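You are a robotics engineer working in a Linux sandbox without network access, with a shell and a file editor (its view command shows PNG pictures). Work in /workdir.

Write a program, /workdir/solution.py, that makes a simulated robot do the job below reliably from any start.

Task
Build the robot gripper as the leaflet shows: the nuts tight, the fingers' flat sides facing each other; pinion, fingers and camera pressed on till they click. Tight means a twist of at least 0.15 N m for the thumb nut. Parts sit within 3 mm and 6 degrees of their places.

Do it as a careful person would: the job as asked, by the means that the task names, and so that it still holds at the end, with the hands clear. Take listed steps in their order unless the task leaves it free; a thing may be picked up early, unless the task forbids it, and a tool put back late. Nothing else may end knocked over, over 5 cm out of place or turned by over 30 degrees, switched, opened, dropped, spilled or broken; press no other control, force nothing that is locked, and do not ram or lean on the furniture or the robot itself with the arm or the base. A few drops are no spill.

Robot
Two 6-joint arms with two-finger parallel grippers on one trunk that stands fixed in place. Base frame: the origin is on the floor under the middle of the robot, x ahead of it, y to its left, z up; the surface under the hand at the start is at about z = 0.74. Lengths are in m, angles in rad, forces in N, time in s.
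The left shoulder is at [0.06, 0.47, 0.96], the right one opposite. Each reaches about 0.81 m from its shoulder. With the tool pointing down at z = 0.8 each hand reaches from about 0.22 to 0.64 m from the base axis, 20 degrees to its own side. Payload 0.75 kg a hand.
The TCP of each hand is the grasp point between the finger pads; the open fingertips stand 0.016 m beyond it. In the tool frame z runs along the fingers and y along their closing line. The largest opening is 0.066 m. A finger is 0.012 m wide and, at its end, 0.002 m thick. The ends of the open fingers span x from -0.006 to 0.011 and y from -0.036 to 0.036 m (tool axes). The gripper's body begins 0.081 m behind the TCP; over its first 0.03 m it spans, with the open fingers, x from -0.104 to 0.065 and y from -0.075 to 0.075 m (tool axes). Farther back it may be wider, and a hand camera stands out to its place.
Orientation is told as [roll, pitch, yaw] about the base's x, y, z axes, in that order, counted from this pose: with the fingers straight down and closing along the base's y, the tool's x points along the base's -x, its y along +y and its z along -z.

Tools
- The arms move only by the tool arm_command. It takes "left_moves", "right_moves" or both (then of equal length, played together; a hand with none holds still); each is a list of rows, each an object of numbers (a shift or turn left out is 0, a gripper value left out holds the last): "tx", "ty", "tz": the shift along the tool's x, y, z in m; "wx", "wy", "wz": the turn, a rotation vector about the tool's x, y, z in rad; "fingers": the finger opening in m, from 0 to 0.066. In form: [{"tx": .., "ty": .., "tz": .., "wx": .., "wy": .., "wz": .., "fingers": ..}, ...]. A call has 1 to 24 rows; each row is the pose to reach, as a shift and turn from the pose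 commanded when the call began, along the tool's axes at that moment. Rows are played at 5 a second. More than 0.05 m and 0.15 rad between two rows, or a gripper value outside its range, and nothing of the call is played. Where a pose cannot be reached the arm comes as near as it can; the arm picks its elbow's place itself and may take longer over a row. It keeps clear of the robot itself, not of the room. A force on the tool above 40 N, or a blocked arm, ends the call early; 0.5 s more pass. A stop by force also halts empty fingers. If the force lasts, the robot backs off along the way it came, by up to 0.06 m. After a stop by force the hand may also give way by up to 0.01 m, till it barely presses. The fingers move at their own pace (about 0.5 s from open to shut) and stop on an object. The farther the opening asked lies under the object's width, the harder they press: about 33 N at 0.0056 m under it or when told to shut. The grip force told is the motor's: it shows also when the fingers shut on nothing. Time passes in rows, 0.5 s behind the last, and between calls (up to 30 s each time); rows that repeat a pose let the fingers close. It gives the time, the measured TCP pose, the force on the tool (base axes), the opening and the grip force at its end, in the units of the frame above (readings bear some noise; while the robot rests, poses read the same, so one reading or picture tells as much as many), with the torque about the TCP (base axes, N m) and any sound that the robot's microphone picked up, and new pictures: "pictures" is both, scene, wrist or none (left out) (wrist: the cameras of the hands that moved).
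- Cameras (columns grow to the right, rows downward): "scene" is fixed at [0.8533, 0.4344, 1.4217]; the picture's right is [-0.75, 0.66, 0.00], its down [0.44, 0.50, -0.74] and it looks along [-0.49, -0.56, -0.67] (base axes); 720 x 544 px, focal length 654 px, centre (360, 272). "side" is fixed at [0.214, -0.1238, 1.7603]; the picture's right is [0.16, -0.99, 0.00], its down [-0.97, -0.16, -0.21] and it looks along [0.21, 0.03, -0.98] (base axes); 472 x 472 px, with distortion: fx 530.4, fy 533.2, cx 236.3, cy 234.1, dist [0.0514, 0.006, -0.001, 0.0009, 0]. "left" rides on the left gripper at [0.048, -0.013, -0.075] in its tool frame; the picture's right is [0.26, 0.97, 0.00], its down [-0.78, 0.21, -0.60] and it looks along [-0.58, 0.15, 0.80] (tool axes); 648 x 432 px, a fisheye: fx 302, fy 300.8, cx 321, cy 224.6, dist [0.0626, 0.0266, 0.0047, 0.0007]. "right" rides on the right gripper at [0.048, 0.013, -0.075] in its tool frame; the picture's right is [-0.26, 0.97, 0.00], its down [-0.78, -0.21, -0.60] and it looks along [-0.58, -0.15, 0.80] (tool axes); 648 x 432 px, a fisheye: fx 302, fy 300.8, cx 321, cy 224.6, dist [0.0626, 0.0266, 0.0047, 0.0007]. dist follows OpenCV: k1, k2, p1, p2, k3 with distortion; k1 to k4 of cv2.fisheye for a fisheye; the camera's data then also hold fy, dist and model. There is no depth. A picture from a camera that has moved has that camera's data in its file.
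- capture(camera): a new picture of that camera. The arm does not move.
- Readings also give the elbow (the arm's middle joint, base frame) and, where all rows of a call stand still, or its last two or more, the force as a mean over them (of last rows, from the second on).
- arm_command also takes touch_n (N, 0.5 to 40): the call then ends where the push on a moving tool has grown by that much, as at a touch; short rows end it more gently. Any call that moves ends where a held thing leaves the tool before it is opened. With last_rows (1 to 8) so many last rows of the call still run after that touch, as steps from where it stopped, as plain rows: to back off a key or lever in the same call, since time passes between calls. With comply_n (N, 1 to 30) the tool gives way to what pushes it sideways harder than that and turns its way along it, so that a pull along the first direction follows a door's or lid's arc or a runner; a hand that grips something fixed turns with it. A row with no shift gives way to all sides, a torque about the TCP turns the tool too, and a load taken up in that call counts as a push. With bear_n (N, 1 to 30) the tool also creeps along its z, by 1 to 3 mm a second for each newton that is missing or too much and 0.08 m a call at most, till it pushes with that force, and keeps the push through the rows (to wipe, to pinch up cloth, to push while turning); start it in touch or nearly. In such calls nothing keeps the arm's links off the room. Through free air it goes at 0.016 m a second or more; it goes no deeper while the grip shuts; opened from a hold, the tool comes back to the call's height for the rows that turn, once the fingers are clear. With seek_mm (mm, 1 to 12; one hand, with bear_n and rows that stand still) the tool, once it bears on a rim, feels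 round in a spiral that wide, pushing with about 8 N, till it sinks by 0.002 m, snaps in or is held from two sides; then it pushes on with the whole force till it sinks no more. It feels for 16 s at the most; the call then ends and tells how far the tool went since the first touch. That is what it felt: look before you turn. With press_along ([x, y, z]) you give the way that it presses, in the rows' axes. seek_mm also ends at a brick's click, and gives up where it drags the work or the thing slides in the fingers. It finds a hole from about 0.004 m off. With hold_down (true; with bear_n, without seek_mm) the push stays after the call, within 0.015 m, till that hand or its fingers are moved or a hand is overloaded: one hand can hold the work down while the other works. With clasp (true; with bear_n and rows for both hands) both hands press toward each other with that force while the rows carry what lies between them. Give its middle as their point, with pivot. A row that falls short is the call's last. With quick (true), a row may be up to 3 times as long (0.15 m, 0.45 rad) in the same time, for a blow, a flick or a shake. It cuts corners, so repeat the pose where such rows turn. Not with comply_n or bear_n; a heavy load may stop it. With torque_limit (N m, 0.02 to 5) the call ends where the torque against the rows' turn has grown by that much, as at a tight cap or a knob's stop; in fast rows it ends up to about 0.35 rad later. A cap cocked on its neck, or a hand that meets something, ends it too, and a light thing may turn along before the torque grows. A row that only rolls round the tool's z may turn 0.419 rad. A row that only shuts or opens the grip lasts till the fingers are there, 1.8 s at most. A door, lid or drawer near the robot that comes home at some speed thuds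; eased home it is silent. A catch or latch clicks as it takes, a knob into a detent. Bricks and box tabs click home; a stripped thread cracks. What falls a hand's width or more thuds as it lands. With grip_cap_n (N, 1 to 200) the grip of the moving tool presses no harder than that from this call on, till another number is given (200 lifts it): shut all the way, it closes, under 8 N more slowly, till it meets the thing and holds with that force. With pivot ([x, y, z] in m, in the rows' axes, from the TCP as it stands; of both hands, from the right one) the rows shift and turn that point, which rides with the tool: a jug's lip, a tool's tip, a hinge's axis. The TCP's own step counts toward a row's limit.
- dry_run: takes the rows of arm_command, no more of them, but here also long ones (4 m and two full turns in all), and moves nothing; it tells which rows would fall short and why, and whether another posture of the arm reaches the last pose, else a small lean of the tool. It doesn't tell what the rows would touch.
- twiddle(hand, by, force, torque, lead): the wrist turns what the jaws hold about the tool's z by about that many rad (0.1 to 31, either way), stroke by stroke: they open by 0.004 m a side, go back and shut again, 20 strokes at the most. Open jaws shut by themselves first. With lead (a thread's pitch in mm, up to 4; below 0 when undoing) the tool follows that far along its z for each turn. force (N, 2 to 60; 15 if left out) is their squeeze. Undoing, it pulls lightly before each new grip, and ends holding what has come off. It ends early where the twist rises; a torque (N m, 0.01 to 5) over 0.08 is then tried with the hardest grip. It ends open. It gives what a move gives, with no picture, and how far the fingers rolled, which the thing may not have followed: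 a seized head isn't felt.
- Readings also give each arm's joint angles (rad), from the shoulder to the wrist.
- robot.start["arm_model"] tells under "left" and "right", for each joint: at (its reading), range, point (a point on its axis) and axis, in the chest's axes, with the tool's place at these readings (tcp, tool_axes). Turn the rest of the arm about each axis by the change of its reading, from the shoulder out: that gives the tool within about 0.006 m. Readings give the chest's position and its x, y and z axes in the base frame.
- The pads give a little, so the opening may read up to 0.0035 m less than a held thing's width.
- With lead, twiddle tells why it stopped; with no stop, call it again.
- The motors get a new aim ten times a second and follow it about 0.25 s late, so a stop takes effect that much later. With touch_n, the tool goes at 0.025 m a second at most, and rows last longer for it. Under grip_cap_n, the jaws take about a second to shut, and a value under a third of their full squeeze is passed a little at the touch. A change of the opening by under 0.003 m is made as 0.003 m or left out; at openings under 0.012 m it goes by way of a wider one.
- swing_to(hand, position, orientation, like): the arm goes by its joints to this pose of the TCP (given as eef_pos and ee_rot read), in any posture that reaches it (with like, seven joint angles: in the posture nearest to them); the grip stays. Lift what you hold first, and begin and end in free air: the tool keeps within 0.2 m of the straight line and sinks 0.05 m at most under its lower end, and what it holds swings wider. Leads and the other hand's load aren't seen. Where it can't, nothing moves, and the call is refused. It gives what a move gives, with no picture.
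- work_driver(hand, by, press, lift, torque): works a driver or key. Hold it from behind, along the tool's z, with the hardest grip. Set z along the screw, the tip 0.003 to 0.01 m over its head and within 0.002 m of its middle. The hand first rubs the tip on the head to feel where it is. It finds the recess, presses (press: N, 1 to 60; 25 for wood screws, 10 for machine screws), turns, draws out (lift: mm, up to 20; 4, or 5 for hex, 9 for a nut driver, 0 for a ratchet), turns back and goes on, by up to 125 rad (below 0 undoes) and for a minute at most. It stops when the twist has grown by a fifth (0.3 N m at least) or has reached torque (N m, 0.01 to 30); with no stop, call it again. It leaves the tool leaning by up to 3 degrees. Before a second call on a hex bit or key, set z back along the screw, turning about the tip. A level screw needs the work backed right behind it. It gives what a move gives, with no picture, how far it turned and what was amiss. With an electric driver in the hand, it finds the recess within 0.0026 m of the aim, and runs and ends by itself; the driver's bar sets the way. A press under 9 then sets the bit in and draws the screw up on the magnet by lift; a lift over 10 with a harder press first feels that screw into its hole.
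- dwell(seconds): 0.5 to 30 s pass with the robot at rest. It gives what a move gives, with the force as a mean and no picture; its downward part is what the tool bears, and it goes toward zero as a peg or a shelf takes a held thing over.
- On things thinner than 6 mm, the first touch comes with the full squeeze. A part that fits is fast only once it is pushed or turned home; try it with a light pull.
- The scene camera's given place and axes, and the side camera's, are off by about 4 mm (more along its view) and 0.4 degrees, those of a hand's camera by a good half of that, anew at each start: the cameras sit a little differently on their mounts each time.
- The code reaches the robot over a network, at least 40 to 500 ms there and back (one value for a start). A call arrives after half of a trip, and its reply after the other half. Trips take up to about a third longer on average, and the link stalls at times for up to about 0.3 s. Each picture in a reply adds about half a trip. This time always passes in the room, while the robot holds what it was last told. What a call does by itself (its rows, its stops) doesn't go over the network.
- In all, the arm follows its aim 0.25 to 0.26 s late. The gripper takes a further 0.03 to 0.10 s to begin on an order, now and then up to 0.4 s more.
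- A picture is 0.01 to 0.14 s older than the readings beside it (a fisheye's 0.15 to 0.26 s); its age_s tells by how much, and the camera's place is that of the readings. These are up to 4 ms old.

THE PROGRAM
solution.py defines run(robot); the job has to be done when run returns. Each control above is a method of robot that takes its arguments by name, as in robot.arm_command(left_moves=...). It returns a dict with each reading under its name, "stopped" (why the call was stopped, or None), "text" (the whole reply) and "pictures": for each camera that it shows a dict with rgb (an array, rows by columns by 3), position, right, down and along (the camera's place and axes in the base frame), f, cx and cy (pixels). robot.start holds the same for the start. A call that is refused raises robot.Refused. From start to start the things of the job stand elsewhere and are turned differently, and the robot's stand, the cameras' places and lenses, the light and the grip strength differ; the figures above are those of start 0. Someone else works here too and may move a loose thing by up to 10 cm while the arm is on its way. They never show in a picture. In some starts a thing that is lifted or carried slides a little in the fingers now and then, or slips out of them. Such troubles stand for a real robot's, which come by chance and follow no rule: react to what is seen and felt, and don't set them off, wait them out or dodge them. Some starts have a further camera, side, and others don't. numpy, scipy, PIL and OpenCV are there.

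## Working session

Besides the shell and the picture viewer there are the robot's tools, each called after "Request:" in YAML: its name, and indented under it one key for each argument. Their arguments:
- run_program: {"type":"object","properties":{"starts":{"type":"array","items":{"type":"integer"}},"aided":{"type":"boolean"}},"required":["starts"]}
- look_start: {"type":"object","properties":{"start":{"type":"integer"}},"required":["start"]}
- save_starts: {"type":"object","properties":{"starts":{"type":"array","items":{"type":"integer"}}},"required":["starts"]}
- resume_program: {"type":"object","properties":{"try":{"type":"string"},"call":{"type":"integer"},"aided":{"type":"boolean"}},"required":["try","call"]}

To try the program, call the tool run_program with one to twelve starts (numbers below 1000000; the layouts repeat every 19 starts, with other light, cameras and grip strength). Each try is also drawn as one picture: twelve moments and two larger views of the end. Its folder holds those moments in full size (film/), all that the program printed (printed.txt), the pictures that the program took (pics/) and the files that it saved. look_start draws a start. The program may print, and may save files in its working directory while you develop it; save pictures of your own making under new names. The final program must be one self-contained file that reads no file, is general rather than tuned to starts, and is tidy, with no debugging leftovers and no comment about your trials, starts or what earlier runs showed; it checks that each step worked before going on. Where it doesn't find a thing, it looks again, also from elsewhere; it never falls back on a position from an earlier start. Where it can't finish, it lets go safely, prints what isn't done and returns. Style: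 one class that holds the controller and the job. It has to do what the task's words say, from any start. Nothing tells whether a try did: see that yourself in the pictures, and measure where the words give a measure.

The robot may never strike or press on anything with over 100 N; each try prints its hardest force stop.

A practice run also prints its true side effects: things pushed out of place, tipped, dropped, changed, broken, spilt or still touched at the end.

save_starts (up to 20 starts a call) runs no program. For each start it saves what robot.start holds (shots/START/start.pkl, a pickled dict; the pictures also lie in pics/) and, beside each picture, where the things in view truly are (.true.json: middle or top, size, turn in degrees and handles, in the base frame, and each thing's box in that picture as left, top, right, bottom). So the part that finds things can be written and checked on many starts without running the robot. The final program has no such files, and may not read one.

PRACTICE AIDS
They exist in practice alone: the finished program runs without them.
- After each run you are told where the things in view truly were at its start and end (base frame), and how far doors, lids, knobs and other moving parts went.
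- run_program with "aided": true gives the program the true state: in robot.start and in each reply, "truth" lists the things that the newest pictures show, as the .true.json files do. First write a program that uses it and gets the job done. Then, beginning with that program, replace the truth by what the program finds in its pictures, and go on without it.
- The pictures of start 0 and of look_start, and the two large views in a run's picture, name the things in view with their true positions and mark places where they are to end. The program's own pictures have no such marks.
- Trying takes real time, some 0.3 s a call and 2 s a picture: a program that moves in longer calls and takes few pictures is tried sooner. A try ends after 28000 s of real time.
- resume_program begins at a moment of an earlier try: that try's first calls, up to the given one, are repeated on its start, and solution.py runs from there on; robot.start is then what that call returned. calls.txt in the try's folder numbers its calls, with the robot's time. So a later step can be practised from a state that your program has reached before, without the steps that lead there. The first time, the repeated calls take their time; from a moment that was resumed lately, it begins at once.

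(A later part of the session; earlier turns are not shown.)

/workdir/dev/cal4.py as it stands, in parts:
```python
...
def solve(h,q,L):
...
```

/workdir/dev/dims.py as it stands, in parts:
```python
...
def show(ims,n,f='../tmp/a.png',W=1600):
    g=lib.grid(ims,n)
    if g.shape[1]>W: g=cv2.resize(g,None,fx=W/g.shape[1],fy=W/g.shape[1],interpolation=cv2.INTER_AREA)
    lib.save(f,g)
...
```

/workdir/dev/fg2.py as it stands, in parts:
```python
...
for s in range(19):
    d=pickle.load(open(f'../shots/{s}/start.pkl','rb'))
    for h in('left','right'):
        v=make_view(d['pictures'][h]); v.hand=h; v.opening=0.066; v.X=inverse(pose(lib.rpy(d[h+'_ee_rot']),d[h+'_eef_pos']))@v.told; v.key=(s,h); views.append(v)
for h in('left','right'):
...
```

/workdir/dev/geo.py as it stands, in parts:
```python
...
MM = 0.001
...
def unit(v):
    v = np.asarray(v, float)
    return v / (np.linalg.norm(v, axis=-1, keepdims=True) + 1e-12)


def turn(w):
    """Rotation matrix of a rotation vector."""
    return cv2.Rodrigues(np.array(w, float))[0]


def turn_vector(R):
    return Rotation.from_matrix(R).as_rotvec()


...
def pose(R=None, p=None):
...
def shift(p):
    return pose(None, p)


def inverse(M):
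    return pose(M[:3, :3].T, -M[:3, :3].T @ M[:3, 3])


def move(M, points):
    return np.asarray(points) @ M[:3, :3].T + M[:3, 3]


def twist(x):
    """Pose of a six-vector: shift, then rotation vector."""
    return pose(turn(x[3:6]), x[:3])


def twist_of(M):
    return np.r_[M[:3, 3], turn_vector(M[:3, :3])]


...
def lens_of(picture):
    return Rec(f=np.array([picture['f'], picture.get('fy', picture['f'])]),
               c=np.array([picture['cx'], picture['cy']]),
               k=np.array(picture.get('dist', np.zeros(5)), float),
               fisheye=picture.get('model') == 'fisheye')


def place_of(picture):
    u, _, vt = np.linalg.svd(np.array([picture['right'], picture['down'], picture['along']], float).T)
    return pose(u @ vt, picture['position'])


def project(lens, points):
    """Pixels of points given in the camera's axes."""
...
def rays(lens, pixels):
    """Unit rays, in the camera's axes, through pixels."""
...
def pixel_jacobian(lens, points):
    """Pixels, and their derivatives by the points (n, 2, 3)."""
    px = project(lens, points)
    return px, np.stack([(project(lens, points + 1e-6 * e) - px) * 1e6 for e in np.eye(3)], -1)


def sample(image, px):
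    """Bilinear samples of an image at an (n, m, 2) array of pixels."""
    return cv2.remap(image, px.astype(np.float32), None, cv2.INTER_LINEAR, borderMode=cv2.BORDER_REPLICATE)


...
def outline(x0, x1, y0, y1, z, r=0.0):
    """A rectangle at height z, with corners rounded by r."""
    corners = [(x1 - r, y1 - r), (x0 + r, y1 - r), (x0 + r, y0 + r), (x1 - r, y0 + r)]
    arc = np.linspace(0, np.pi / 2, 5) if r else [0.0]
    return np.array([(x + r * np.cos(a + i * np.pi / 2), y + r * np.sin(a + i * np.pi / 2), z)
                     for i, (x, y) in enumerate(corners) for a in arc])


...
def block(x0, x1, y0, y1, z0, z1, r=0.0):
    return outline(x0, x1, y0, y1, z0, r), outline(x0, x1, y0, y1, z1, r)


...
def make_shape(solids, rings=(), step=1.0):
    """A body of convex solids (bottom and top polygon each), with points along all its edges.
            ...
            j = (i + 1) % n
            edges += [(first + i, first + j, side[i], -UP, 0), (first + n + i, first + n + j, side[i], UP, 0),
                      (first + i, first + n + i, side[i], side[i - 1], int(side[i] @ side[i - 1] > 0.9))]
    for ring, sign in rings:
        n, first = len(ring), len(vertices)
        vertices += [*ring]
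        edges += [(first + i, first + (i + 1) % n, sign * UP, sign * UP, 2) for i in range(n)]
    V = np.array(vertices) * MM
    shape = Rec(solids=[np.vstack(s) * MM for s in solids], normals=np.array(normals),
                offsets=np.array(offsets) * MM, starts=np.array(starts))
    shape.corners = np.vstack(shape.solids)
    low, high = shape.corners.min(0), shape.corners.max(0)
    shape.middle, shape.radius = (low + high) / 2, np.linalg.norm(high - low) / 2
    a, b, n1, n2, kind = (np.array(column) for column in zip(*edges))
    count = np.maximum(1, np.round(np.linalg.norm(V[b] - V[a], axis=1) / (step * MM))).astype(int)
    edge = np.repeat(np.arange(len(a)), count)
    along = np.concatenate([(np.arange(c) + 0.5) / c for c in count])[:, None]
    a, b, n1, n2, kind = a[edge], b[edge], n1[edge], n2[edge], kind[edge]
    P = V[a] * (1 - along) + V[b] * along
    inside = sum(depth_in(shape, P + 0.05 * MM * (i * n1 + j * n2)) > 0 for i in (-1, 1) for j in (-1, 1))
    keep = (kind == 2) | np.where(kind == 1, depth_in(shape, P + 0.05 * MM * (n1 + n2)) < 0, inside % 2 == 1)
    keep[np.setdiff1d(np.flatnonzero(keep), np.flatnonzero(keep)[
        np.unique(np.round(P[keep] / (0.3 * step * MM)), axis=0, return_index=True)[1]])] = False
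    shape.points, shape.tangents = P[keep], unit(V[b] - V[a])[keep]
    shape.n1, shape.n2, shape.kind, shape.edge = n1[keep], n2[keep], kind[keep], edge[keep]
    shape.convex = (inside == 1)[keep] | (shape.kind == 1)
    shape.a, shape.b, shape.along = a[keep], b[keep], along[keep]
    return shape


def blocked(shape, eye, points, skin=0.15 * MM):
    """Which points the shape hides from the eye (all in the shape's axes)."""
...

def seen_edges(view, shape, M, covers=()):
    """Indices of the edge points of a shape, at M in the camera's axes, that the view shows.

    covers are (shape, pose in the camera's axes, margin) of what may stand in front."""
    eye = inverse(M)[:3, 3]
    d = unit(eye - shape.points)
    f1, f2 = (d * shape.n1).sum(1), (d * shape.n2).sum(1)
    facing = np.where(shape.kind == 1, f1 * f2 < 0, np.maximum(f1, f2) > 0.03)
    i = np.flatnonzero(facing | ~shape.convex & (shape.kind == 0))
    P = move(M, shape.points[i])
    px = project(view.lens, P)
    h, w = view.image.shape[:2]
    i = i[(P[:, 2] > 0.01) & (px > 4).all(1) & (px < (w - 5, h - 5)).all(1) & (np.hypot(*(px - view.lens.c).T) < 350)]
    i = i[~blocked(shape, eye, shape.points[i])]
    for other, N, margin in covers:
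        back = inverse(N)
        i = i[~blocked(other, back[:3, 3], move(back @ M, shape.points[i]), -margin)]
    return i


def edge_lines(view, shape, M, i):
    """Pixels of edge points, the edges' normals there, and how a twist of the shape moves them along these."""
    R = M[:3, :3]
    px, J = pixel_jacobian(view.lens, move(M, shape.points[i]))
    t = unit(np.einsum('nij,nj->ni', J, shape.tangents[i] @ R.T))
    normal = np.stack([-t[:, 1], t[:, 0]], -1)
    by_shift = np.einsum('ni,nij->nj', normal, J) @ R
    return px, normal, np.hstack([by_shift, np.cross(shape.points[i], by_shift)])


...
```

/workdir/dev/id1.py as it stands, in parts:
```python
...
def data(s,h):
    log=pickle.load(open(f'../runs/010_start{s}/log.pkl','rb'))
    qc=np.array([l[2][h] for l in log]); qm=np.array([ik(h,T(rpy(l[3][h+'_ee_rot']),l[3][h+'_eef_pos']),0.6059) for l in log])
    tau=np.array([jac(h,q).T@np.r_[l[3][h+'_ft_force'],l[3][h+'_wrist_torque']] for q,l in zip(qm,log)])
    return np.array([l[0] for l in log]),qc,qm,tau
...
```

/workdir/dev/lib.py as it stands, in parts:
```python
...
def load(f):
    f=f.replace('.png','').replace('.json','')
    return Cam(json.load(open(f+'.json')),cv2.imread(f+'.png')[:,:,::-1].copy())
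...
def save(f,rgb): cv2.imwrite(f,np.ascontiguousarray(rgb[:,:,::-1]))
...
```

View /workdir/tmp/a.png

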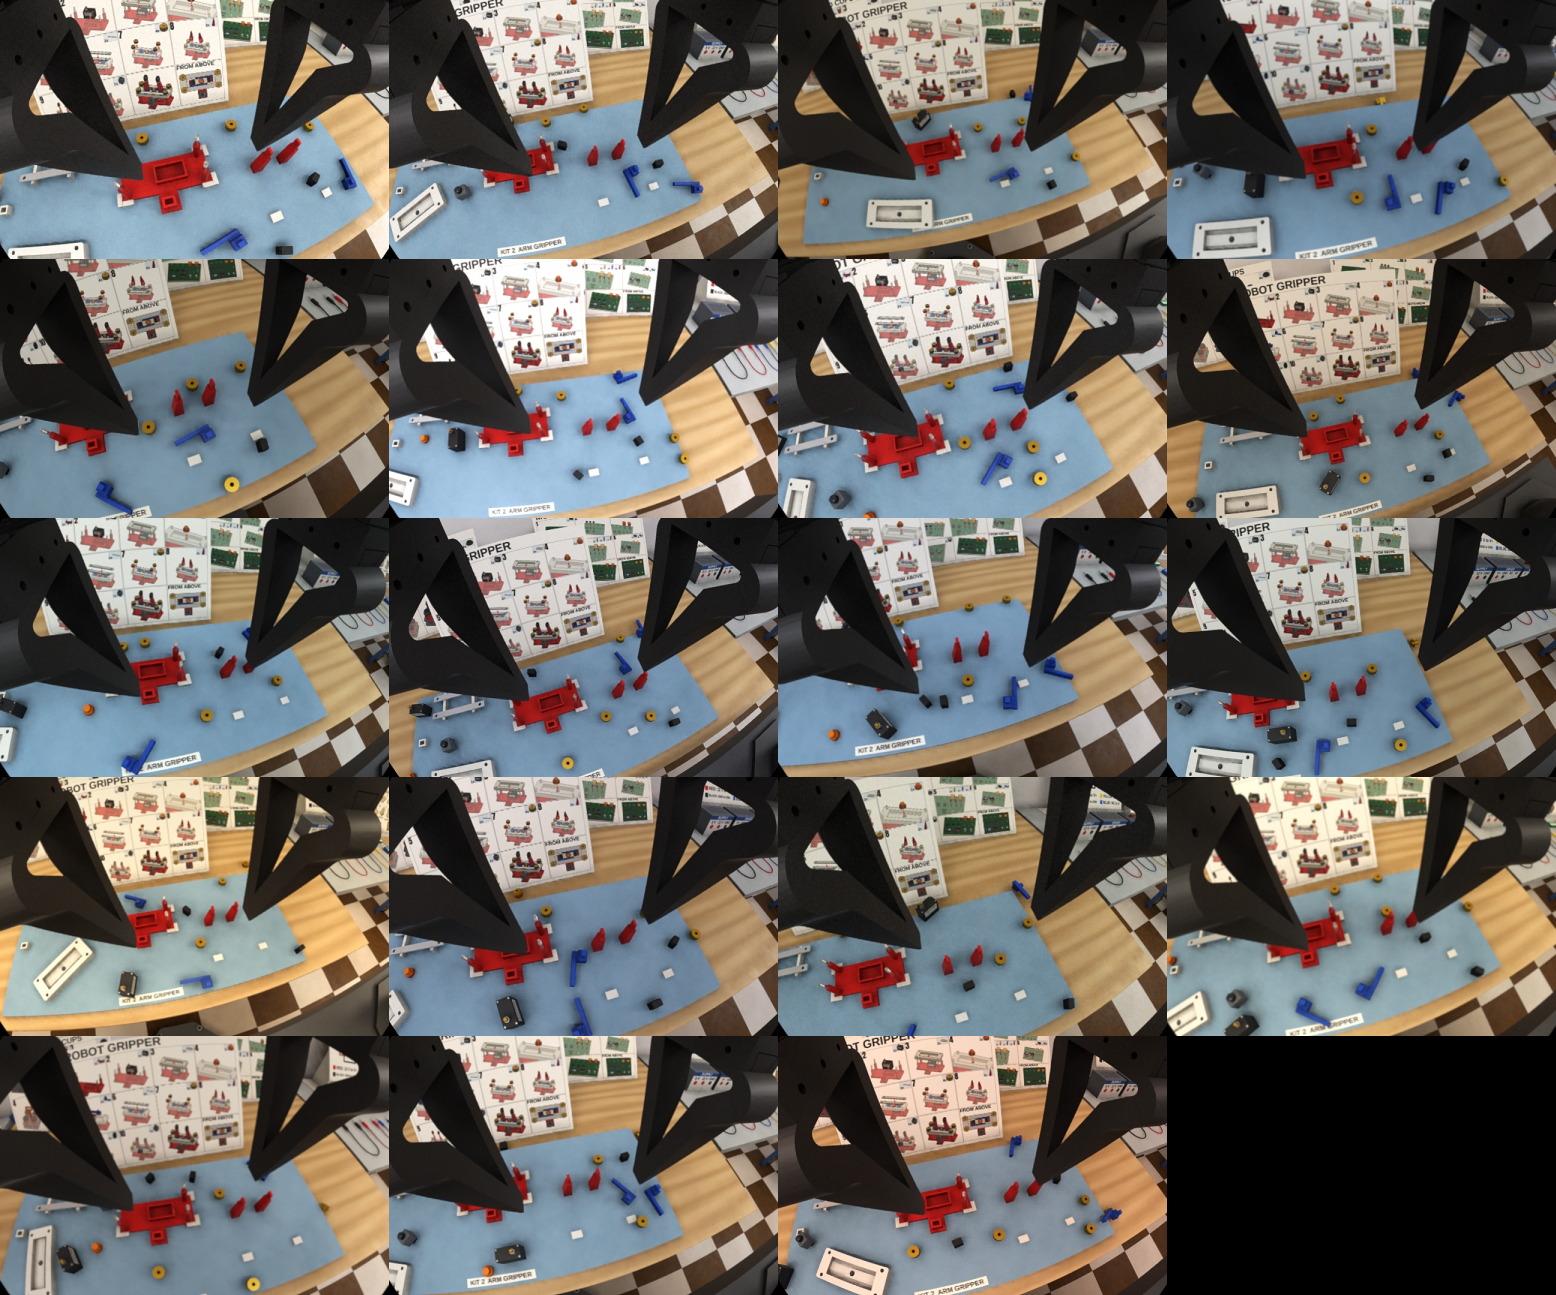

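```bash
cd /workdir/dev; cat > col1.py <<'E'
from dims import *
import json
MAT=np.array([150,180,205.])
A=np.full((700,800,3),255,np.uint8); Bm=A.copy(); out={}
for s in range(19):
    d=pickle.load(open(f'../shots/{s}/start.pkl','rb'))
    for h in('left','right'):
        im=cv2.GaussianBlur(d['pictures'][h]['rgb'].astype('f4'),(0,0),0.7)
        top=im[:150].reshape(-1,3); m=(top[:,2]>top[:,0]*1.02)&(top.min(1)>50)&(top[:,2]<2.2*top[:,0]); mat=np.median(top[m],0)
        if h=='right': print(s,mat,end='; ')
        n=im*MAT/mat
        tj=json.load(open(f'../shots/{s}/pics/000_{h}.true.json')); L=tj if isinstance(tj,list) else tj['things']
        for t in L:
            l,tp,r,b=[int(x) for x in t['box']]; w,hh=r-l,b-tp
            p=n[max(tp+hh//3,0):b-hh//3,max(l+w//3,0):r-w//3].reshape(-1,3)
            if len(p) and tp<170: out.setdefault(t['name'],[]).append(p)
        p=n[:230:3,::3].reshape(-1,3); lg=np.log(p+8)
        x=(400+(lg[:,0]-lg[:,1])*200).astype(int).clip(0,799); y=(300-(lg[:,2]-lg[:,1])*200).astype(int).clip(0,699); A[y,x]=p.clip(0,240)
        x=(400+(lg[:,0]-lg[:,2])*150).astype(int).clip(0,799); y=(690-p.max(1)*2).astype(int).clip(0,699); Bm[y,x]=p.clip(0,240)
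print()
for k,v in out.items():
    v=np.vstack(v); print(k,len(v),np.percentile(v,[10,50,90],axis=0).round().tolist())
for v in np.arange(-1.5,2,.5):
    cv2.putText(A,str(v),(int(400+v*200)-10,690),0,.4,(0,0,0)); cv2.putText(A,str(v),(0,int(300-v*200)),0,.4,(0,0,0)); cv2.putText(Bm,str(v),(int(400+v*150)-10,698),0,.4,(0,0,0))
for v in range(0,350,50): cv2.putText(Bm,str(v),(0,690-2*v),0,.4,(0,0,0))
show([A,Bm],2)
E
python3 col1.py
```

```text
Traceback (most recent call last):
  File "/workdir/dev/col1.py", line 14, in <module>
    l,tp,r,b=[int(x) for x in t['box']]; w,hh=r-l,b-tp
                              ~^^^^^^^
KeyError: 'box'
```

View /workdir/tmp/a.png

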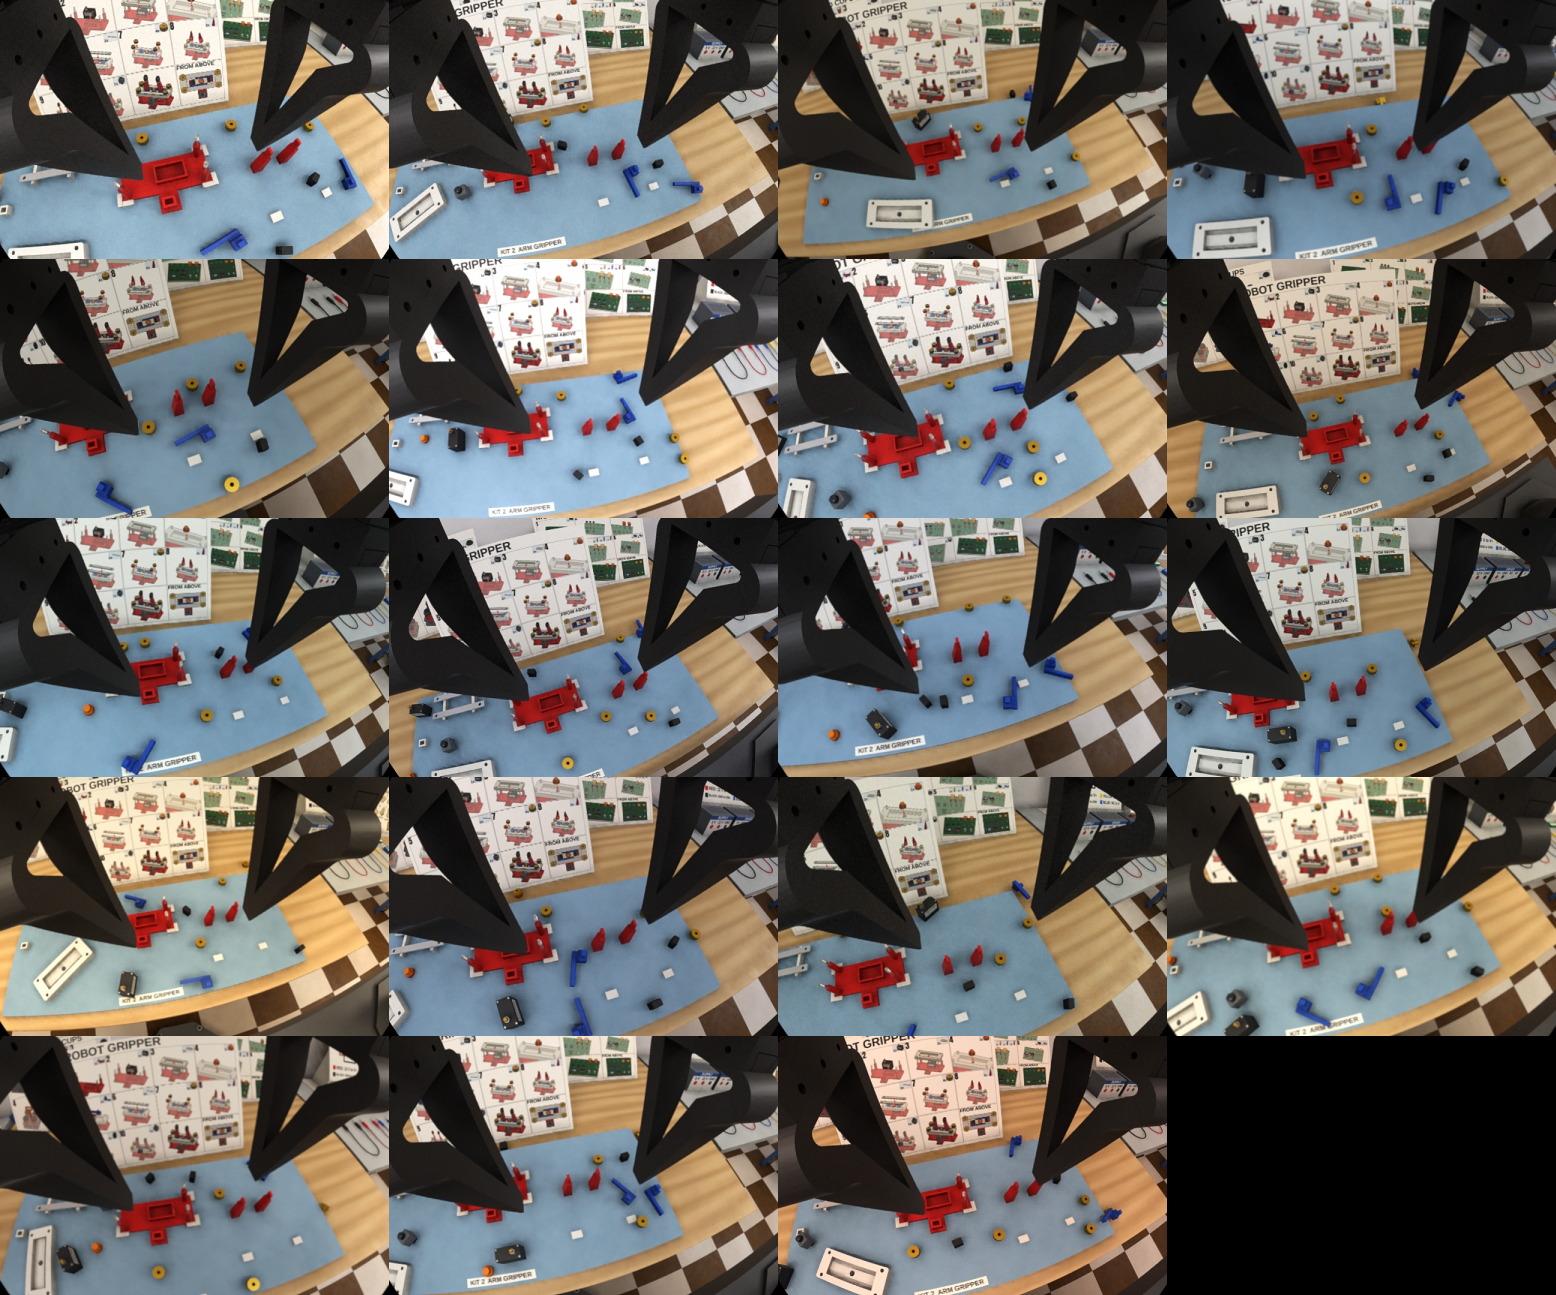

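```bash
cd /workdir/dev; head -c 500 ../shots/0/pics/000_right.true.json; echo; sed -i 's/for t in L:/for t in []:/' col1.py; python3 col1.py
```

```text
{"time_s": 0.0, "things": [{"name": "servo", "centre": [0.559, -0.009, 0.776], "size": [0.045, 0.024, 0.052], "yaw": 127.0, "tilt": 0, "foot_top_z": [0.75, 0.801]}, {"name": "rack track", "centre": [0.348, 0.115, 0.758], "size": [0.148, 0.06, 0.016], "yaw": -90.0, "tilt": 0, "foot_top_z": [0.75, 0.765], "box": [469, -100, 673, 73]}, {"name": "rack", "centre": [0.328, -0.158, 0.763], "size": [0.062, 0.025, 0.029], "yaw": 104.0, "tilt": 11, "foot_top_z": [0.747, 0.78], "box": [232, 5, 315, 53]}, {
0 [141.73 172.75 192.87]; 1 [136.2  166.83 188.29]; 2 [112.16 135.23 147.43]; 3 [103.17 130.15 151.93]; 4 [114.79 141.42 158.47]; 5 [157.53 191.29 219.43]; 6 [129.24 160.   183.24]; 7 [110.36 130.3  139.05]; 8 [119.16 154.41 178.67]; 9 [111.16 138.86 164.28]; 10 [116.55 147.72 176.1 ]; 11 [109.78 137.14 157.2 ]; 12 [164.33 184.67 181.08]; 13 [110.66 135.   157.87]; 14 [113.69 140.64 155.33]; 15 [139.57 163.39 169.44]; 16 [116.01 135.68 148.82]; 17 [129.02 155.16 173.86]; 18 [133.2  145.26 156.08]; 
```

View /workdir/tmp/a.png

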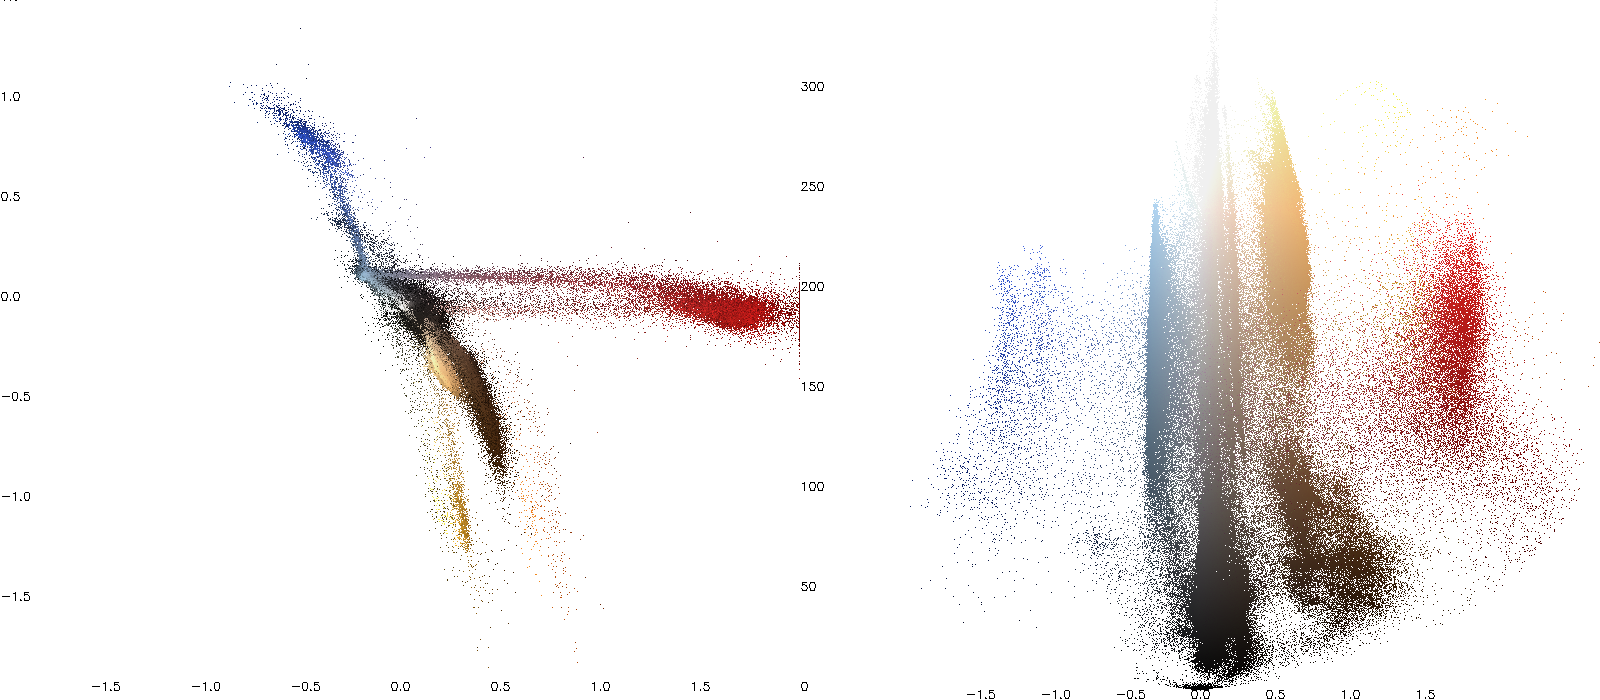

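```bash
mkdir -p /workdir/src; cd /workdir/src; python3 - <<'E'
g=open('../dev/geo.py').read()
a=g.index('def seen_edges')
open('a_geo.py','w').write(g[:a].rstrip()+'\n')
E
cat > b_vision.py <<'E'
from a_geo import *


# ---------------------------------------------------------------- pictures

MAT_COLOUR = np.array([150, 180, 205], np.float32)


def make_view(picture):
    """A picture with its lens and place; covers are (shape, pose in the camera's axes, margin) of what hides it."""
    image = cv2.GaussianBlur(np.asarray(picture['rgb']).astype(np.float32), (0, 0), 0.7)
    return Rec(image=image, lens=lens_of(picture), camera=place_of(picture), gain=np.ones(3, np.float32),
               covers=[], arm=None)


def in_picture(view, points):
    """Pixels of points given in the camera's axes, and which of them lie in the picture."""
    px = project(view.lens, points)
    h, w = view.image.shape[:2]
    inside = (points[..., 2] > 0.01) & (px > 3).all(-1) & (px < (w - 4, h - 4)).all(-1)
    if view.lens.fisheye:
        inside &= np.linalg.norm(px - view.lens.c, axis=-1) < 0.54 * w
    return px, inside


def likeness(rgb, colour):
    """From -1 to 1: how well balanced pixels match one of the kit's colours."""
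    logs = np.log(rgb + 8)
    u, v, light = logs[..., 0] - logs[..., 1], logs[..., 2] - logs[..., 1], rgb.max(-1)
    tests = {
        'red': lambda: [(u - 0.55) / 0.25, (v + 0.55) / 0.2],
        'blue': lambda: [(v - 0.4) / 0.12],
        'yellow': lambda: [(-v - 0.9 * u - 0.32) / 0.1, (0.5 - u) / 0.08],
        'orange': lambda: [(u - 0.42) / 0.1, (-v - 0.5) / 0.15],
        'black': lambda: [(105 - light) / 20, (0.4 - np.abs(u)) / 0.1, (0.33 - np.abs(v)) / 0.08],
        'grey': lambda: [(150 - light) / 15, (u + 0.16) / 0.04, (0.2 - u) / 0.06, (0.25 - np.abs(v)) / 0.06],
        'white': lambda: [(light - 105) / 20, (u - v + 0.14) / 0.07, (0.26 - u + v) / 0.07],
        'mat': lambda: [(light - 100) / 20, (v - u - 0.17) / 0.06, (0.55 - v + u) / 0.1],
    }
    return np.clip(np.minimum.reduce(tests[colour]()), -1, 1).astype(np.float32)


def seen_edges(view, shape, M, covers):
    """Indices of the edge points that a view shows of a shape at M; poses are in the camera's axes."""
    eye = inverse(M)[:3, 3]
    d = unit(eye - shape.points)
    f1, f2 = (d * shape.n1).sum(1), (d * shape.n2).sum(1)
    facing = np.where(shape.kind == 1, f1 * f2 < 0, np.maximum(f1, f2) > 0.03)
    i = np.flatnonzero(facing | ~shape.convex & (shape.kind == 0))
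    i = i[in_picture(view, move(M, shape.points[i]))[1]]
    for other, N, margin in covers:
        back = inverse(N)
        i = i[~blocked(other, back[:3, 3], move(back @ M, shape.points[i]), -margin)]
    return i[~blocked(shape, eye, shape.points[i])]


def contour_sides(shape, eye, i):
    """For edge points on a shape's contour the direction out of it, for the others zero."""
    across = unit(np.cross(shape.tangents[i], shape.points[i] - eye))
    hit = [blocked(shape, eye, eye + 3 * (shape.points[i] + s * 0.5 * MM * across - eye), 0) for s in (-1, 1)]
    return across * (hit[0].astype(float) - hit[1])[:, None]


def edge_lines(view, points, tangents):
    """Pixels of edge points (camera's axes), the edges' normals there, and the pixels gained along them per metre."""
    px, J = pixel_jacobian(view.lens, points)
    t = unit(np.einsum('nij,nj->ni', J, tangents))
    normal = np.stack([-t[:, 1], t[:, 0]], -1)
    return px, normal, np.einsum('ni,nij->nj', normal, J)


def edge_offsets(view, px, normal, edge, sigma):
    """For each point the offset of the picture's likeliest edge along its normal, and that edge's strength."""
    reach = np.ceil(2.5 * sigma)
    s = np.arange(-reach - 1, reach + 1.01, 0.5)
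    colours = np.sqrt(sample(view.image, px[:, None] + normal[:, None] * s[None, :, None]) * view.gain + 10) * 22
    slope = colours[:, 2:] - colours[:, :-2]
    total, count = slope.copy(), np.ones(len(px))
    for k in (1, 2):
        same = edge[k:] == edge[:-k]
        total[k:][same] += slope[:-k][same]
        total[:-k][same] += slope[k:][same]
        count[k:] += same
        count[:-k] += same
    g = np.sqrt((total ** 2).sum(-1)) / count[:, None]
    left, mid, right, s = g[:, :-2], g[:, 1:-1], g[:, 2:], s[2:-2]
    strength = mid ** 2 / (mid ** 2 + 7.0 ** 2)
    merit = np.where((mid >= left) & (mid > right), strength * np.exp(-0.5 * (s / sigma) ** 2), 0)
    rows, best = np.arange(len(px)), merit.argmax(1)
    a, b, c = left[rows, best], mid[rows, best], right[rows, best]
    offset = s[best] + 0.25 * np.clip((c - a) / np.maximum(2 * b - a - c, 1e-6), -1, 1)
    return offset, np.where(merit[rows, best] > 0, strength[rows, best], 0)


def colour_offsets(view, px, outward, colour, sigma):
    """For each contour point the offset outward at which the colour ends, and how sharply it does."""
    reach = int(np.ceil(2 * sigma))
    s = np.arange(-reach - 3, reach + 3.01)
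    like = likeness(sample(view.image, px[:, None] + outward[:, None] * s[None, :, None]) * view.gain, colour)
    step = (like[:, :-5] + like[:, 1:-4] + like[:, 2:-3] - like[:, 3:-2] - like[:, 4:-1] - like[:, 5:]) / 6
    s = s[2:-3] + 0.5
    best = (step * np.exp(-0.25 * (s / sigma) ** 2)).argmax(1)
    return s[best], np.clip(step[np.arange(len(px)), best], 0, 1)


def nudged(M, x, about):
    """A pose shifted by x[:3] and turned by x[3:] about a point."""
    R = turn(x[3:])
    return pose(R, about + x[:3] - R @ about) @ M


def fit(bodies, M, sights, spread, sigmas, colour=None, others=()):
    """Refine the pose M of a rigid group of (shape, pose) on the edges in some (view, camera pose).

    spread: how far M may be off, in shift and turn. sigmas: search widths in pixels, round by round;
    with a colour, those over 2 go by that colour's contour. others: (shape, pose) that may stand in front."""
    start, middle = M, move(bodies[0][1], bodies[0][0].middle)
    prior = np.diag(1 / np.asarray(spread, float) ** 2)
    seen, known, support, count = [], np.zeros((6, 6)), 0.0, 0
    for round_, sigma in enumerate(sigmas):
        if round_ % 3 == 0:
            seen = [piece for view, camera in sights for piece in seen_pieces(bodies, M, view, camera, others, colour)]
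        about = move(M, middle)
        known, pull, support, count = np.zeros((6, 6)), np.zeros(6), 0.0, 0
        for view, camera, points, tangents, edge, outward in seen:
            to_camera = inverse(camera) @ M
            px, normal, gain = edge_lines(view, move(to_camera, points), tangents @ to_camera[:3, :3].T)
            if colour and sigma > 2:
                side = np.sign((gain * (outward @ to_camera[:3, :3].T)).sum(1))
                offset, weight = colour_offsets(view, px, normal * side[:, None], colour, sigma)
                offset, weight = offset * side, weight * side ** 2
            else:
                offset, weight = edge_offsets(view, px, normal, edge, sigma)
            support += (weight * np.exp(-0.5 * (offset / 0.7) ** 2)).sum()
            count += len(px)
            weight = weight / (1 + (offset / (0.6 * sigma)) ** 2) / max(2, sigma) ** 2 * 2
            gain = gain @ camera[:3, :3].T
            J = np.hstack([gain, np.cross(move(M, points) - about, gain)])
            known += J.T @ (J * weight[:, None])
            pull += J.T @ (weight * offset)
        gone = np.r_[about - move(start, middle), turn_vector(M[:3, :3] @ start[:3, :3].T)]
        M = nudged(M, np.linalg.solve(known + prior, pull - prior @ gone), about)
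    return Rec(pose=M, known=known, support=support / (count + 10), count=count)


def seen_pieces(bodies, M, view, camera, others, colour):
    """The edge points that a view shows of each body of a group, in the group's axes."""
    back = inverse(camera)
    placed = [(shape, back @ M @ N, 0.3 * MM) for shape, N in bodies]
    front = view.covers + [(shape, back @ N, MM) for shape, N in others]
    for k, (shape, N) in enumerate(bodies):
        i = seen_edges(view, shape, placed[k][1], front + placed[:k] + placed[k + 1:])
        if len(i):
            outward = contour_sides(shape, inverse(placed[k][1])[:3, 3], i) @ N[:3, :3].T if colour else None
            yield view, camera, move(N, shape.points[i]), shape.tangents[i] @ N[:3, :3].T, shape.edge[i], outward


def paint(canvas, shape, M, focal, value=1, grow=0):
    """Draw the silhouette of a shape at M into the middle of a pinhole picture."""
    points = move(M, shape.corners)
    px = points[:, :2] / np.maximum(points[:, 2:], 0.004) * focal + (len(canvas) - 1) / 2
    px = np.clip(px * 16, -3e5, 3e5).astype(np.int32)
    for solid in shape.slices:
        if points[solid, 2].max() > 0.004:
            hull = cv2.convexHull(px[solid])
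            cv2.fillConvexPoly(canvas, hull, value, cv2.LINE_8, 4)
            if grow:
                cv2.polylines(canvas, [hull], True, value, 2 * grow, cv2.LINE_8, 4)
    return canvas


def make_patch(view, camera, point, half, size, others=()):
    """A square pinhole picture round a point, half metres to each side, with a mask of what is not hidden."""
    target = move(inverse(camera), point)
    along = unit(target)
    right = unit(np.cross([0, 1, 0], along))
    axes = pose(np.stack([right, np.cross(along, right), along], 1))
    focal = (size - 1) / 2 * np.linalg.norm(target) / half
    steps = (np.arange(size) - (size - 1) / 2) / focal
    grid = np.stack([*np.meshgrid(steps, steps), np.ones((size, size))], -1)
    px, inside = in_picture(view, grid @ axes[:3, :3].T)
    hidden = np.zeros((size, size), np.uint8)
    for shape, N, _ in view.covers:
        paint(hidden, shape, inverse(axes) @ N, focal, grow=1)
    for shape, N in others:
        paint(hidden, shape, inverse(camera @ axes) @ N, focal)
    return Rec(rgb=sample(view.image, px) * view.gain, free=inside & (hidden == 0), focal=focal, camera=camera @ axes)


def stencil(shape, M, focal, size):
    """A shape's silhouette and a narrow band round it."""
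    inner = paint(np.zeros((size, size), np.uint8), shape, M, focal)
    inner = cv2.erode(inner, np.ones((2, 2), np.uint8), anchor=(0, 0)) | cv2.erode(inner, np.ones((2, 2), np.uint8))
    return inner.astype(np.float32), (cv2.dilate(inner, np.ones((7, 7), np.uint8)) - inner).astype(np.float32)


def match_outlines(patch, colour, shape, poses, size):
    """Slide the silhouette of each pose over a patch; gives (contrast, pose turned to its best place)."""
    like = likeness(patch.rgb, colour) * patch.free
    eye, back, found = patch.camera[:3, 3], inverse(patch.camera), []
    for M in poses:
        inner, band = stencil(shape, back @ M, patch.focal, size)
        weights = inner / (inner.sum() + 1) - band / (band.sum() + 1)
        _, best, _, place = cv2.minMaxLoc(cv2.matchTemplate(like, weights, cv2.TM_CCORR))
        off = (np.array(place) - (len(like) - size) / 2) / patch.focal
        middle = move(M, shape.middle)
        ray = patch.camera[:3, :3] @ np.r_[off, 1]
        found.append((best / 2, M, eye + unit(ray) * np.linalg.norm(middle - eye) - middle))
    return sorted(found, key=lambda item: -item[0])


def contrast(view, camera, shape, M, colour, others=()):
    """From -1 to 1, how well a shape at M fills a blot of its colour; and how much of it is in sight."""
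    patch = make_patch(view, camera, move(M, shape.middle), 1.25 * shape.radius, 96, others)
    inner, band = stencil(shape, inverse(patch.camera) @ M, patch.focal, 96)
    like, inner_seen, band_seen = likeness(patch.rgb, colour), inner * patch.free, band * patch.free
    return Rec(inside=(like * inner_seen).sum() / (inner_seen.sum() + 5), seen=inner_seen.sum() / (inner.sum() + 1),
               outside=(like * band_seen).sum() / (band_seen.sum() + 5))
E
python3 - <<'E'
s=open('/workdir/src/a_geo.py').read()
s=s.replace("""    shape = Rec(solids=[np.vstack(s) * MM for s in solids], normals=np.array(normals),
                offsets=np.array(offsets) * MM, starts=np.array(starts))
    shape.corners = np.vstack(shape.solids)
""","""    shape = Rec(corners=np.vstack([np.vstack(s) for s in solids]) * MM, normals=np.array(normals),
                offsets=np.array(offsets) * MM, starts=np.array(starts))
    ends = np.cumsum([0] + [2 * len(low) for low, _ in solids])
    shape.slices = [slice(i, j) for i, j in zip(ends, ends[1:])]
""").replace("    shape.a, shape.b, shape.along = a[keep], b[keep], along[keep]\n","")
s=s.replace("""def inverse(M):
    return pose(M[:3, :3].T, -M[:3, :3].T @ M[:3, 3])
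""","""def inverse(M):
    return np.linalg.inv(M)
""")
open('/workdir/src/a_geo.py','w').write(s)
E
cat > c_arm.py <<'E'
from b_vision import *


# ---------------------------------------------------------------- the arm

UPPER_ARM, FOREARM, HAND = 0.30594, 0.3, 0.1998
FLANGE = np.array([[0, 0, 1], [0, 1, 0], [-1, 0, 0]], float)
DOWN = np.diag([-1.0, 1.0, -1.0])
WIDEST = 0.066
PADS = np.array([2.5, 0, 12]) * MM
SAG = np.array([0, -6, 0, 0, 0, 0]) * MM
FRICTION = np.array([2, 14, 7, 4, 4, 3]) * MM


def spins(axis, angles):
    """Rotation matrices about a coordinate axis for an array of angles."""
    i, j = (axis + 1) % 3, (axis + 2) % 3
    R = np.zeros(np.shape(angles) + (3, 3))
    R[..., axis, axis] = 1
    R[..., i, i] = R[..., j, j] = np.cos(angles)
    R[..., j, i] = np.sin(angles)
    R[..., i, j] = -R[..., j, i]
    return R


def forward(shoulder, q):
    """Tool poses for joint angles (..., 6)."""
    upper = spins(2, q[..., 0]) @ spins(1, q[..., 1])
    fore = upper @ spins(1, q[..., 2])
    hand = fore @ spins(0, q[..., 3]) @ spins(1, q[..., 4]) @ spins(0, q[..., 5])
    M = np.zeros(q.shape[:-1] + (4, 4))
    M[..., :3, :3] = hand @ FLANGE
    M[..., :3, 3] = shoulder + UPPER_ARM * upper[..., 0] + FOREARM * fore[..., 0] + HAND * hand[..., 0]
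    M[..., 3, 3] = 1
    return M


def backward(shoulder, M):
    """Joint angles for tool poses (..., 4, 4); beyond its reach the arm comes out straight."""
    w = M[..., :3, 3] - HAND * M[..., :3, 2] - shoulder
    d = np.linalg.norm(w, axis=-1)
    waist = np.arctan2(w[..., 1], w[..., 0])
    elbow = np.arccos(np.clip((d * d - UPPER_ARM ** 2 - FOREARM ** 2) / (2 * UPPER_ARM * FOREARM), -1, 1))
    lift = -np.arcsin(w[..., 2] / d) - np.arctan2(FOREARM * np.sin(elbow), UPPER_ARM + FOREARM * np.cos(elbow))
    W = spins(1, -lift - elbow) @ spins(2, -waist) @ M[..., :3, :3] @ FLANGE.T
    return np.stack([waist, lift, elbow, np.arctan2(W[..., 1, 0], -W[..., 2, 0]),
                     np.arccos(np.clip(W[..., 0, 0], -1, 1)), np.arctan2(W[..., 0, 1], W[..., 0, 2])], -1)


def jacobian(shoulder, q, point):
    """Shift of a point that rides with the tool, and the tool's turn, per radian of each joint."""
    M = forward(shoulder, q + np.vstack([np.zeros(6), 1e-6 * np.eye(6)]))
    D = (M[1:] @ inverse(M[0]) - np.eye(4)) * 1e6
    return np.vstack([(D @ np.r_[point, 1])[:, :3].T, D[:, 2, 1], D[:, 0, 2], D[:, 1, 0]])


def strain(arm, q):
    """A cost of postures that grows toward the arm's limits and is infinite beyond them."""
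    elbow, bend, rolls = q[..., 2], q[..., 4], np.abs(q - arm.zero)[..., [3, 5]]
    allowed = ((elbow > 0.3) & (elbow < 2.6) & (bend > 0.2) & (bend < 2.0) & (rolls[..., 0] < 2.0)
               & (rolls[..., 1] < 2.92) & (np.abs(q[..., 0]) < 1.6))
    cost = (np.maximum(0, 0.7 - elbow) * 2.5) ** 2 + (np.maximum(0, 0.6 - bend) * 2.5) ** 2
    return np.where(allowed, cost + np.maximum(0, rolls[..., 1] - 2.5) ** 2, np.inf)


def read_pose(reply, name):
    return pose(Rotation.from_euler('xyz', reply[name + '_ee_rot']).as_matrix() @ DOWN, reply[name + '_eef_pos'])


JAW = make_shape([(outline(-21, 19.5, 5.4, 25, -38), outline(-1.7, 7, 0, 2, 16.3)),
                  (outline(-26, 27.5, 6.6, 30, -48), outline(-21, 21, 5.4, 27, -38)),
                  (outline(-29, 26, 7.5, 31, -60), outline(-26, 27.5, 6.6, 30, -48)),
                  block(-30, 20, 7.5, 31, -81, -60)], step=2)
PALM = make_shape([block(-32, 32, -75, 75, -130, -81), block(30, 65, -35, 35, -130, -78),
                   (outline(-112, -30, -26, 26, -130), outline(-104, -30, -26, 26, -92))], step=8)
JAW_EDGES = (np.array([[(-2.05, 0.11, 16.6), (-23.08, 5.89, -42.53)], [(-1.23, -0.04, 17.3), (5.06, 0.12, 17.64)],
                       [(7.77, 2.14, 18.47), (16.78, 19.98, -24.94)], [(2.03, 2.06, -0.98), (8.7, 5.53, -35.36)],
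                       [(8.68, 6.01, -40.6), (14.56, 7.1, -47.03)], [(-5.43, 7.29, -54.61), (12.2, 7.73, -54.46)],
                       [(0.2, 2.4, -4.48), (-15.78, 6.73, -49.56)]]) + (0.15, 0, -1.15)) * MM


def jaw_poses(opening):
    return [pose(np.diag([1.0, s, 1.0]), [0, s * opening / 2, 0]) for s in (1, -1)]


def fit_mount(views, told):
    """The hand camera's pose in the tool's axes, from the edges of the open fingers in its pictures."""
    along = np.linspace(0, 1, 14)[:, None, None]
    line = (JAW_EDGES[:, 0] * (1 - along) + JAW_EDGES[:, 1] * along).transpose(1, 0, 2).reshape(-1, 3)
    way = np.repeat(unit(JAW_EDGES[:, 1] - JAW_EDGES[:, 0]), 14, 0)
    points = np.vstack([move(N, line) for N in jaw_poses(WIDEST)])
    tangents = np.vstack([way @ N[:3, :3].T for N in jaw_poses(WIDEST)])
    edge, prior = np.arange(len(points)) // 14, np.diag(1 / np.repeat([0.003, 0.003], 3) ** 2)
    best = None
    for guess in np.vstack([np.zeros(3), np.eye(3) * 0.003, np.eye(3) * -0.003]):
        x = np.r_[guess, 0, 0, 0]
        for sigma in (10, 7, 5, 4, 3, 2, 1.5, 1, 1):
            back = inverse(told @ twist(x))
            P, known, pull, support = move(back, points), prior.copy(), -prior @ x, 0
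            for view in views:
                px, normal, gain = edge_lines(view, P, tangents @ back[:3, :3].T)
                offset, weight = edge_offsets(view, px, normal, edge, sigma)
                weight = (weight ** (4 if sigma > 3 else 1)) * in_picture(view, P)[1] / (1 + (offset / (0.6 * sigma)) ** 2)
                J = -np.hstack([gain, np.cross(P, gain)])
                known += J.T @ (J * weight[:, None]) / len(views)
                pull += J.T @ (weight * offset) / len(views)
                support += weight.mean() / len(views)
            x = x + np.linalg.solve(known, pull)
        if best is None or support > best.support:
            best = Rec(pose=told @ twist(x), known=known, support=support)
        if best.support > 0.65:
            break
    return best
E
cat > ../dev/t_mount.py <<'E'
import sys; sys.path.insert(0,'/workdir/src')
from c_arm import *
import pickle,time,lib
np.set_printoptions(precision=2,suppress=True,linewidth=200)
L,X0,D=pickle.load(open('fg3.pkl','rb')); ims=[]
for s in range(19):
    d=pickle.load(open(f'../shots/{s}/start.pkl','rb'))
    for h in('left','right'):
        v=make_view(d['pictures'][h]); t=time.time(); r=fit_mount([v],inverse(read_pose(d,h))@v.camera)
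        e=twist_of(inverse(shift([.00015,0,-.00115])@inverse(D[s,h])@X0[h])@r.pose)*1e3
        print(s,h,round(r.support,2),round(time.time()-t,2),abs(e[:3]).max().round(2),abs(e[3:]).max().round(2),end=' | ')
for f in('009_start10/right_open66','009_start10/right_open20','009_start10/left_open35','007_start0/open0'):
    p,r=pickle.load(open(f'../runs/{f}.pkl','rb')); h='left' if 'left' in f else 'right'; s=10 if '10' in f else 0
    v=make_view(p); X=shift([.00015,0,-.00115])@inverse(D[s,h])@X0[h]
    cov=[(JAW,inverse(X)@N,0) for N in jaw_poses(r[h+'_opening'])]
    g=np.stack(np.meshgrid(np.arange(648.),np.arange(432.)),-1).reshape(-1,2); R=rays(v.lens,g)*0.3; m=np.zeros(len(g),bool)
    for sh,N,_ in cov: m|=blocked(sh,inverse(N)[:3,3],move(inverse(N),R),0)
    im=lib.up(p['rgb'],1,0.6); m=m.reshape(432,648).astype('u1'); im[(m-cv2.erode(m,np.ones((3,3))))>0]=(0,255,0); ims.append(im[::-1,::-1])
lib.save('../tmp/a.png',lib.grid(ims,2))
E
cd ../dev; python3 t_mount.py
```

```text
0 left 0.79 0.02 0.2 2.88 | 0 right 0.81 0.01 0.2 2.44 | 1 left 0.84 0.01 0.11 0.89 | 1 right 0.82 0.01 0.13 1.72 | 2 left 0.75 0.04 0.12 1.07 | 2 right 0.71 0.01 0.15 2.22 | 3 left 0.79 0.01 0.35 3.77 | 3 right 0.67 0.01 0.18 2.4 | 4 left 0.77 0.01 0.24 2.65 | 4 right 0.81 0.01 0.18 2.35 | 5 left 0.64 0.08 0.12 1.48 | 5 right 0.75 0.01 0.17 1.72 | 6 left 0.79 0.01 0.15 2.1 | 6 right 0.77 0.01 0.16 1.87 | 7 left 0.76 0.01 0.25 3.48 | 7 right 0.82 0.01 0.09 1.4 | 8 left 0.67 0.01 0.26 3.97 | 8 right 0.81 0.01 0.13 1.9 | 9 left 0.84 0.04 0.16 2.15 | 9 right 0.83 0.04 0.19 3.0 | 10 left 0.8 0.01 0.08 1.34 | 10 right 0.75 0.01 0.19 2.6 | 11 left 0.78 0.01 0.13 1.81 | 11 right 0.87 0.01 0.17 2.69 | 12 left 0.65 0.08 0.35 4.03 | 12 right 0.72 0.01 0.1 1.52 | 13 left 0.79 0.01 0.09 1.51 | 13 right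 0.42 0.08 4.57 13.42 | 14 left 0.81 0.01 0.13 1.95 | 14 right 0.79 0.02 3.94 6.36 | 15 left 0.78 0.01 0.09 1.37 | 15 right 0.62 0.08 0.08 0.41 | 16 left 0.84 0.01 0.19 2.09 | 16 right 0.62 0.09 0.11 0.86 | 17 left 0.8 0.01 0.3 2.77 | 17 right 0.74 0.01 0.28 2.53 | 18 left 0.76 0.01 0.1 1.72 | 18 right 0.84 0.02 0.15 2.2 | 
```

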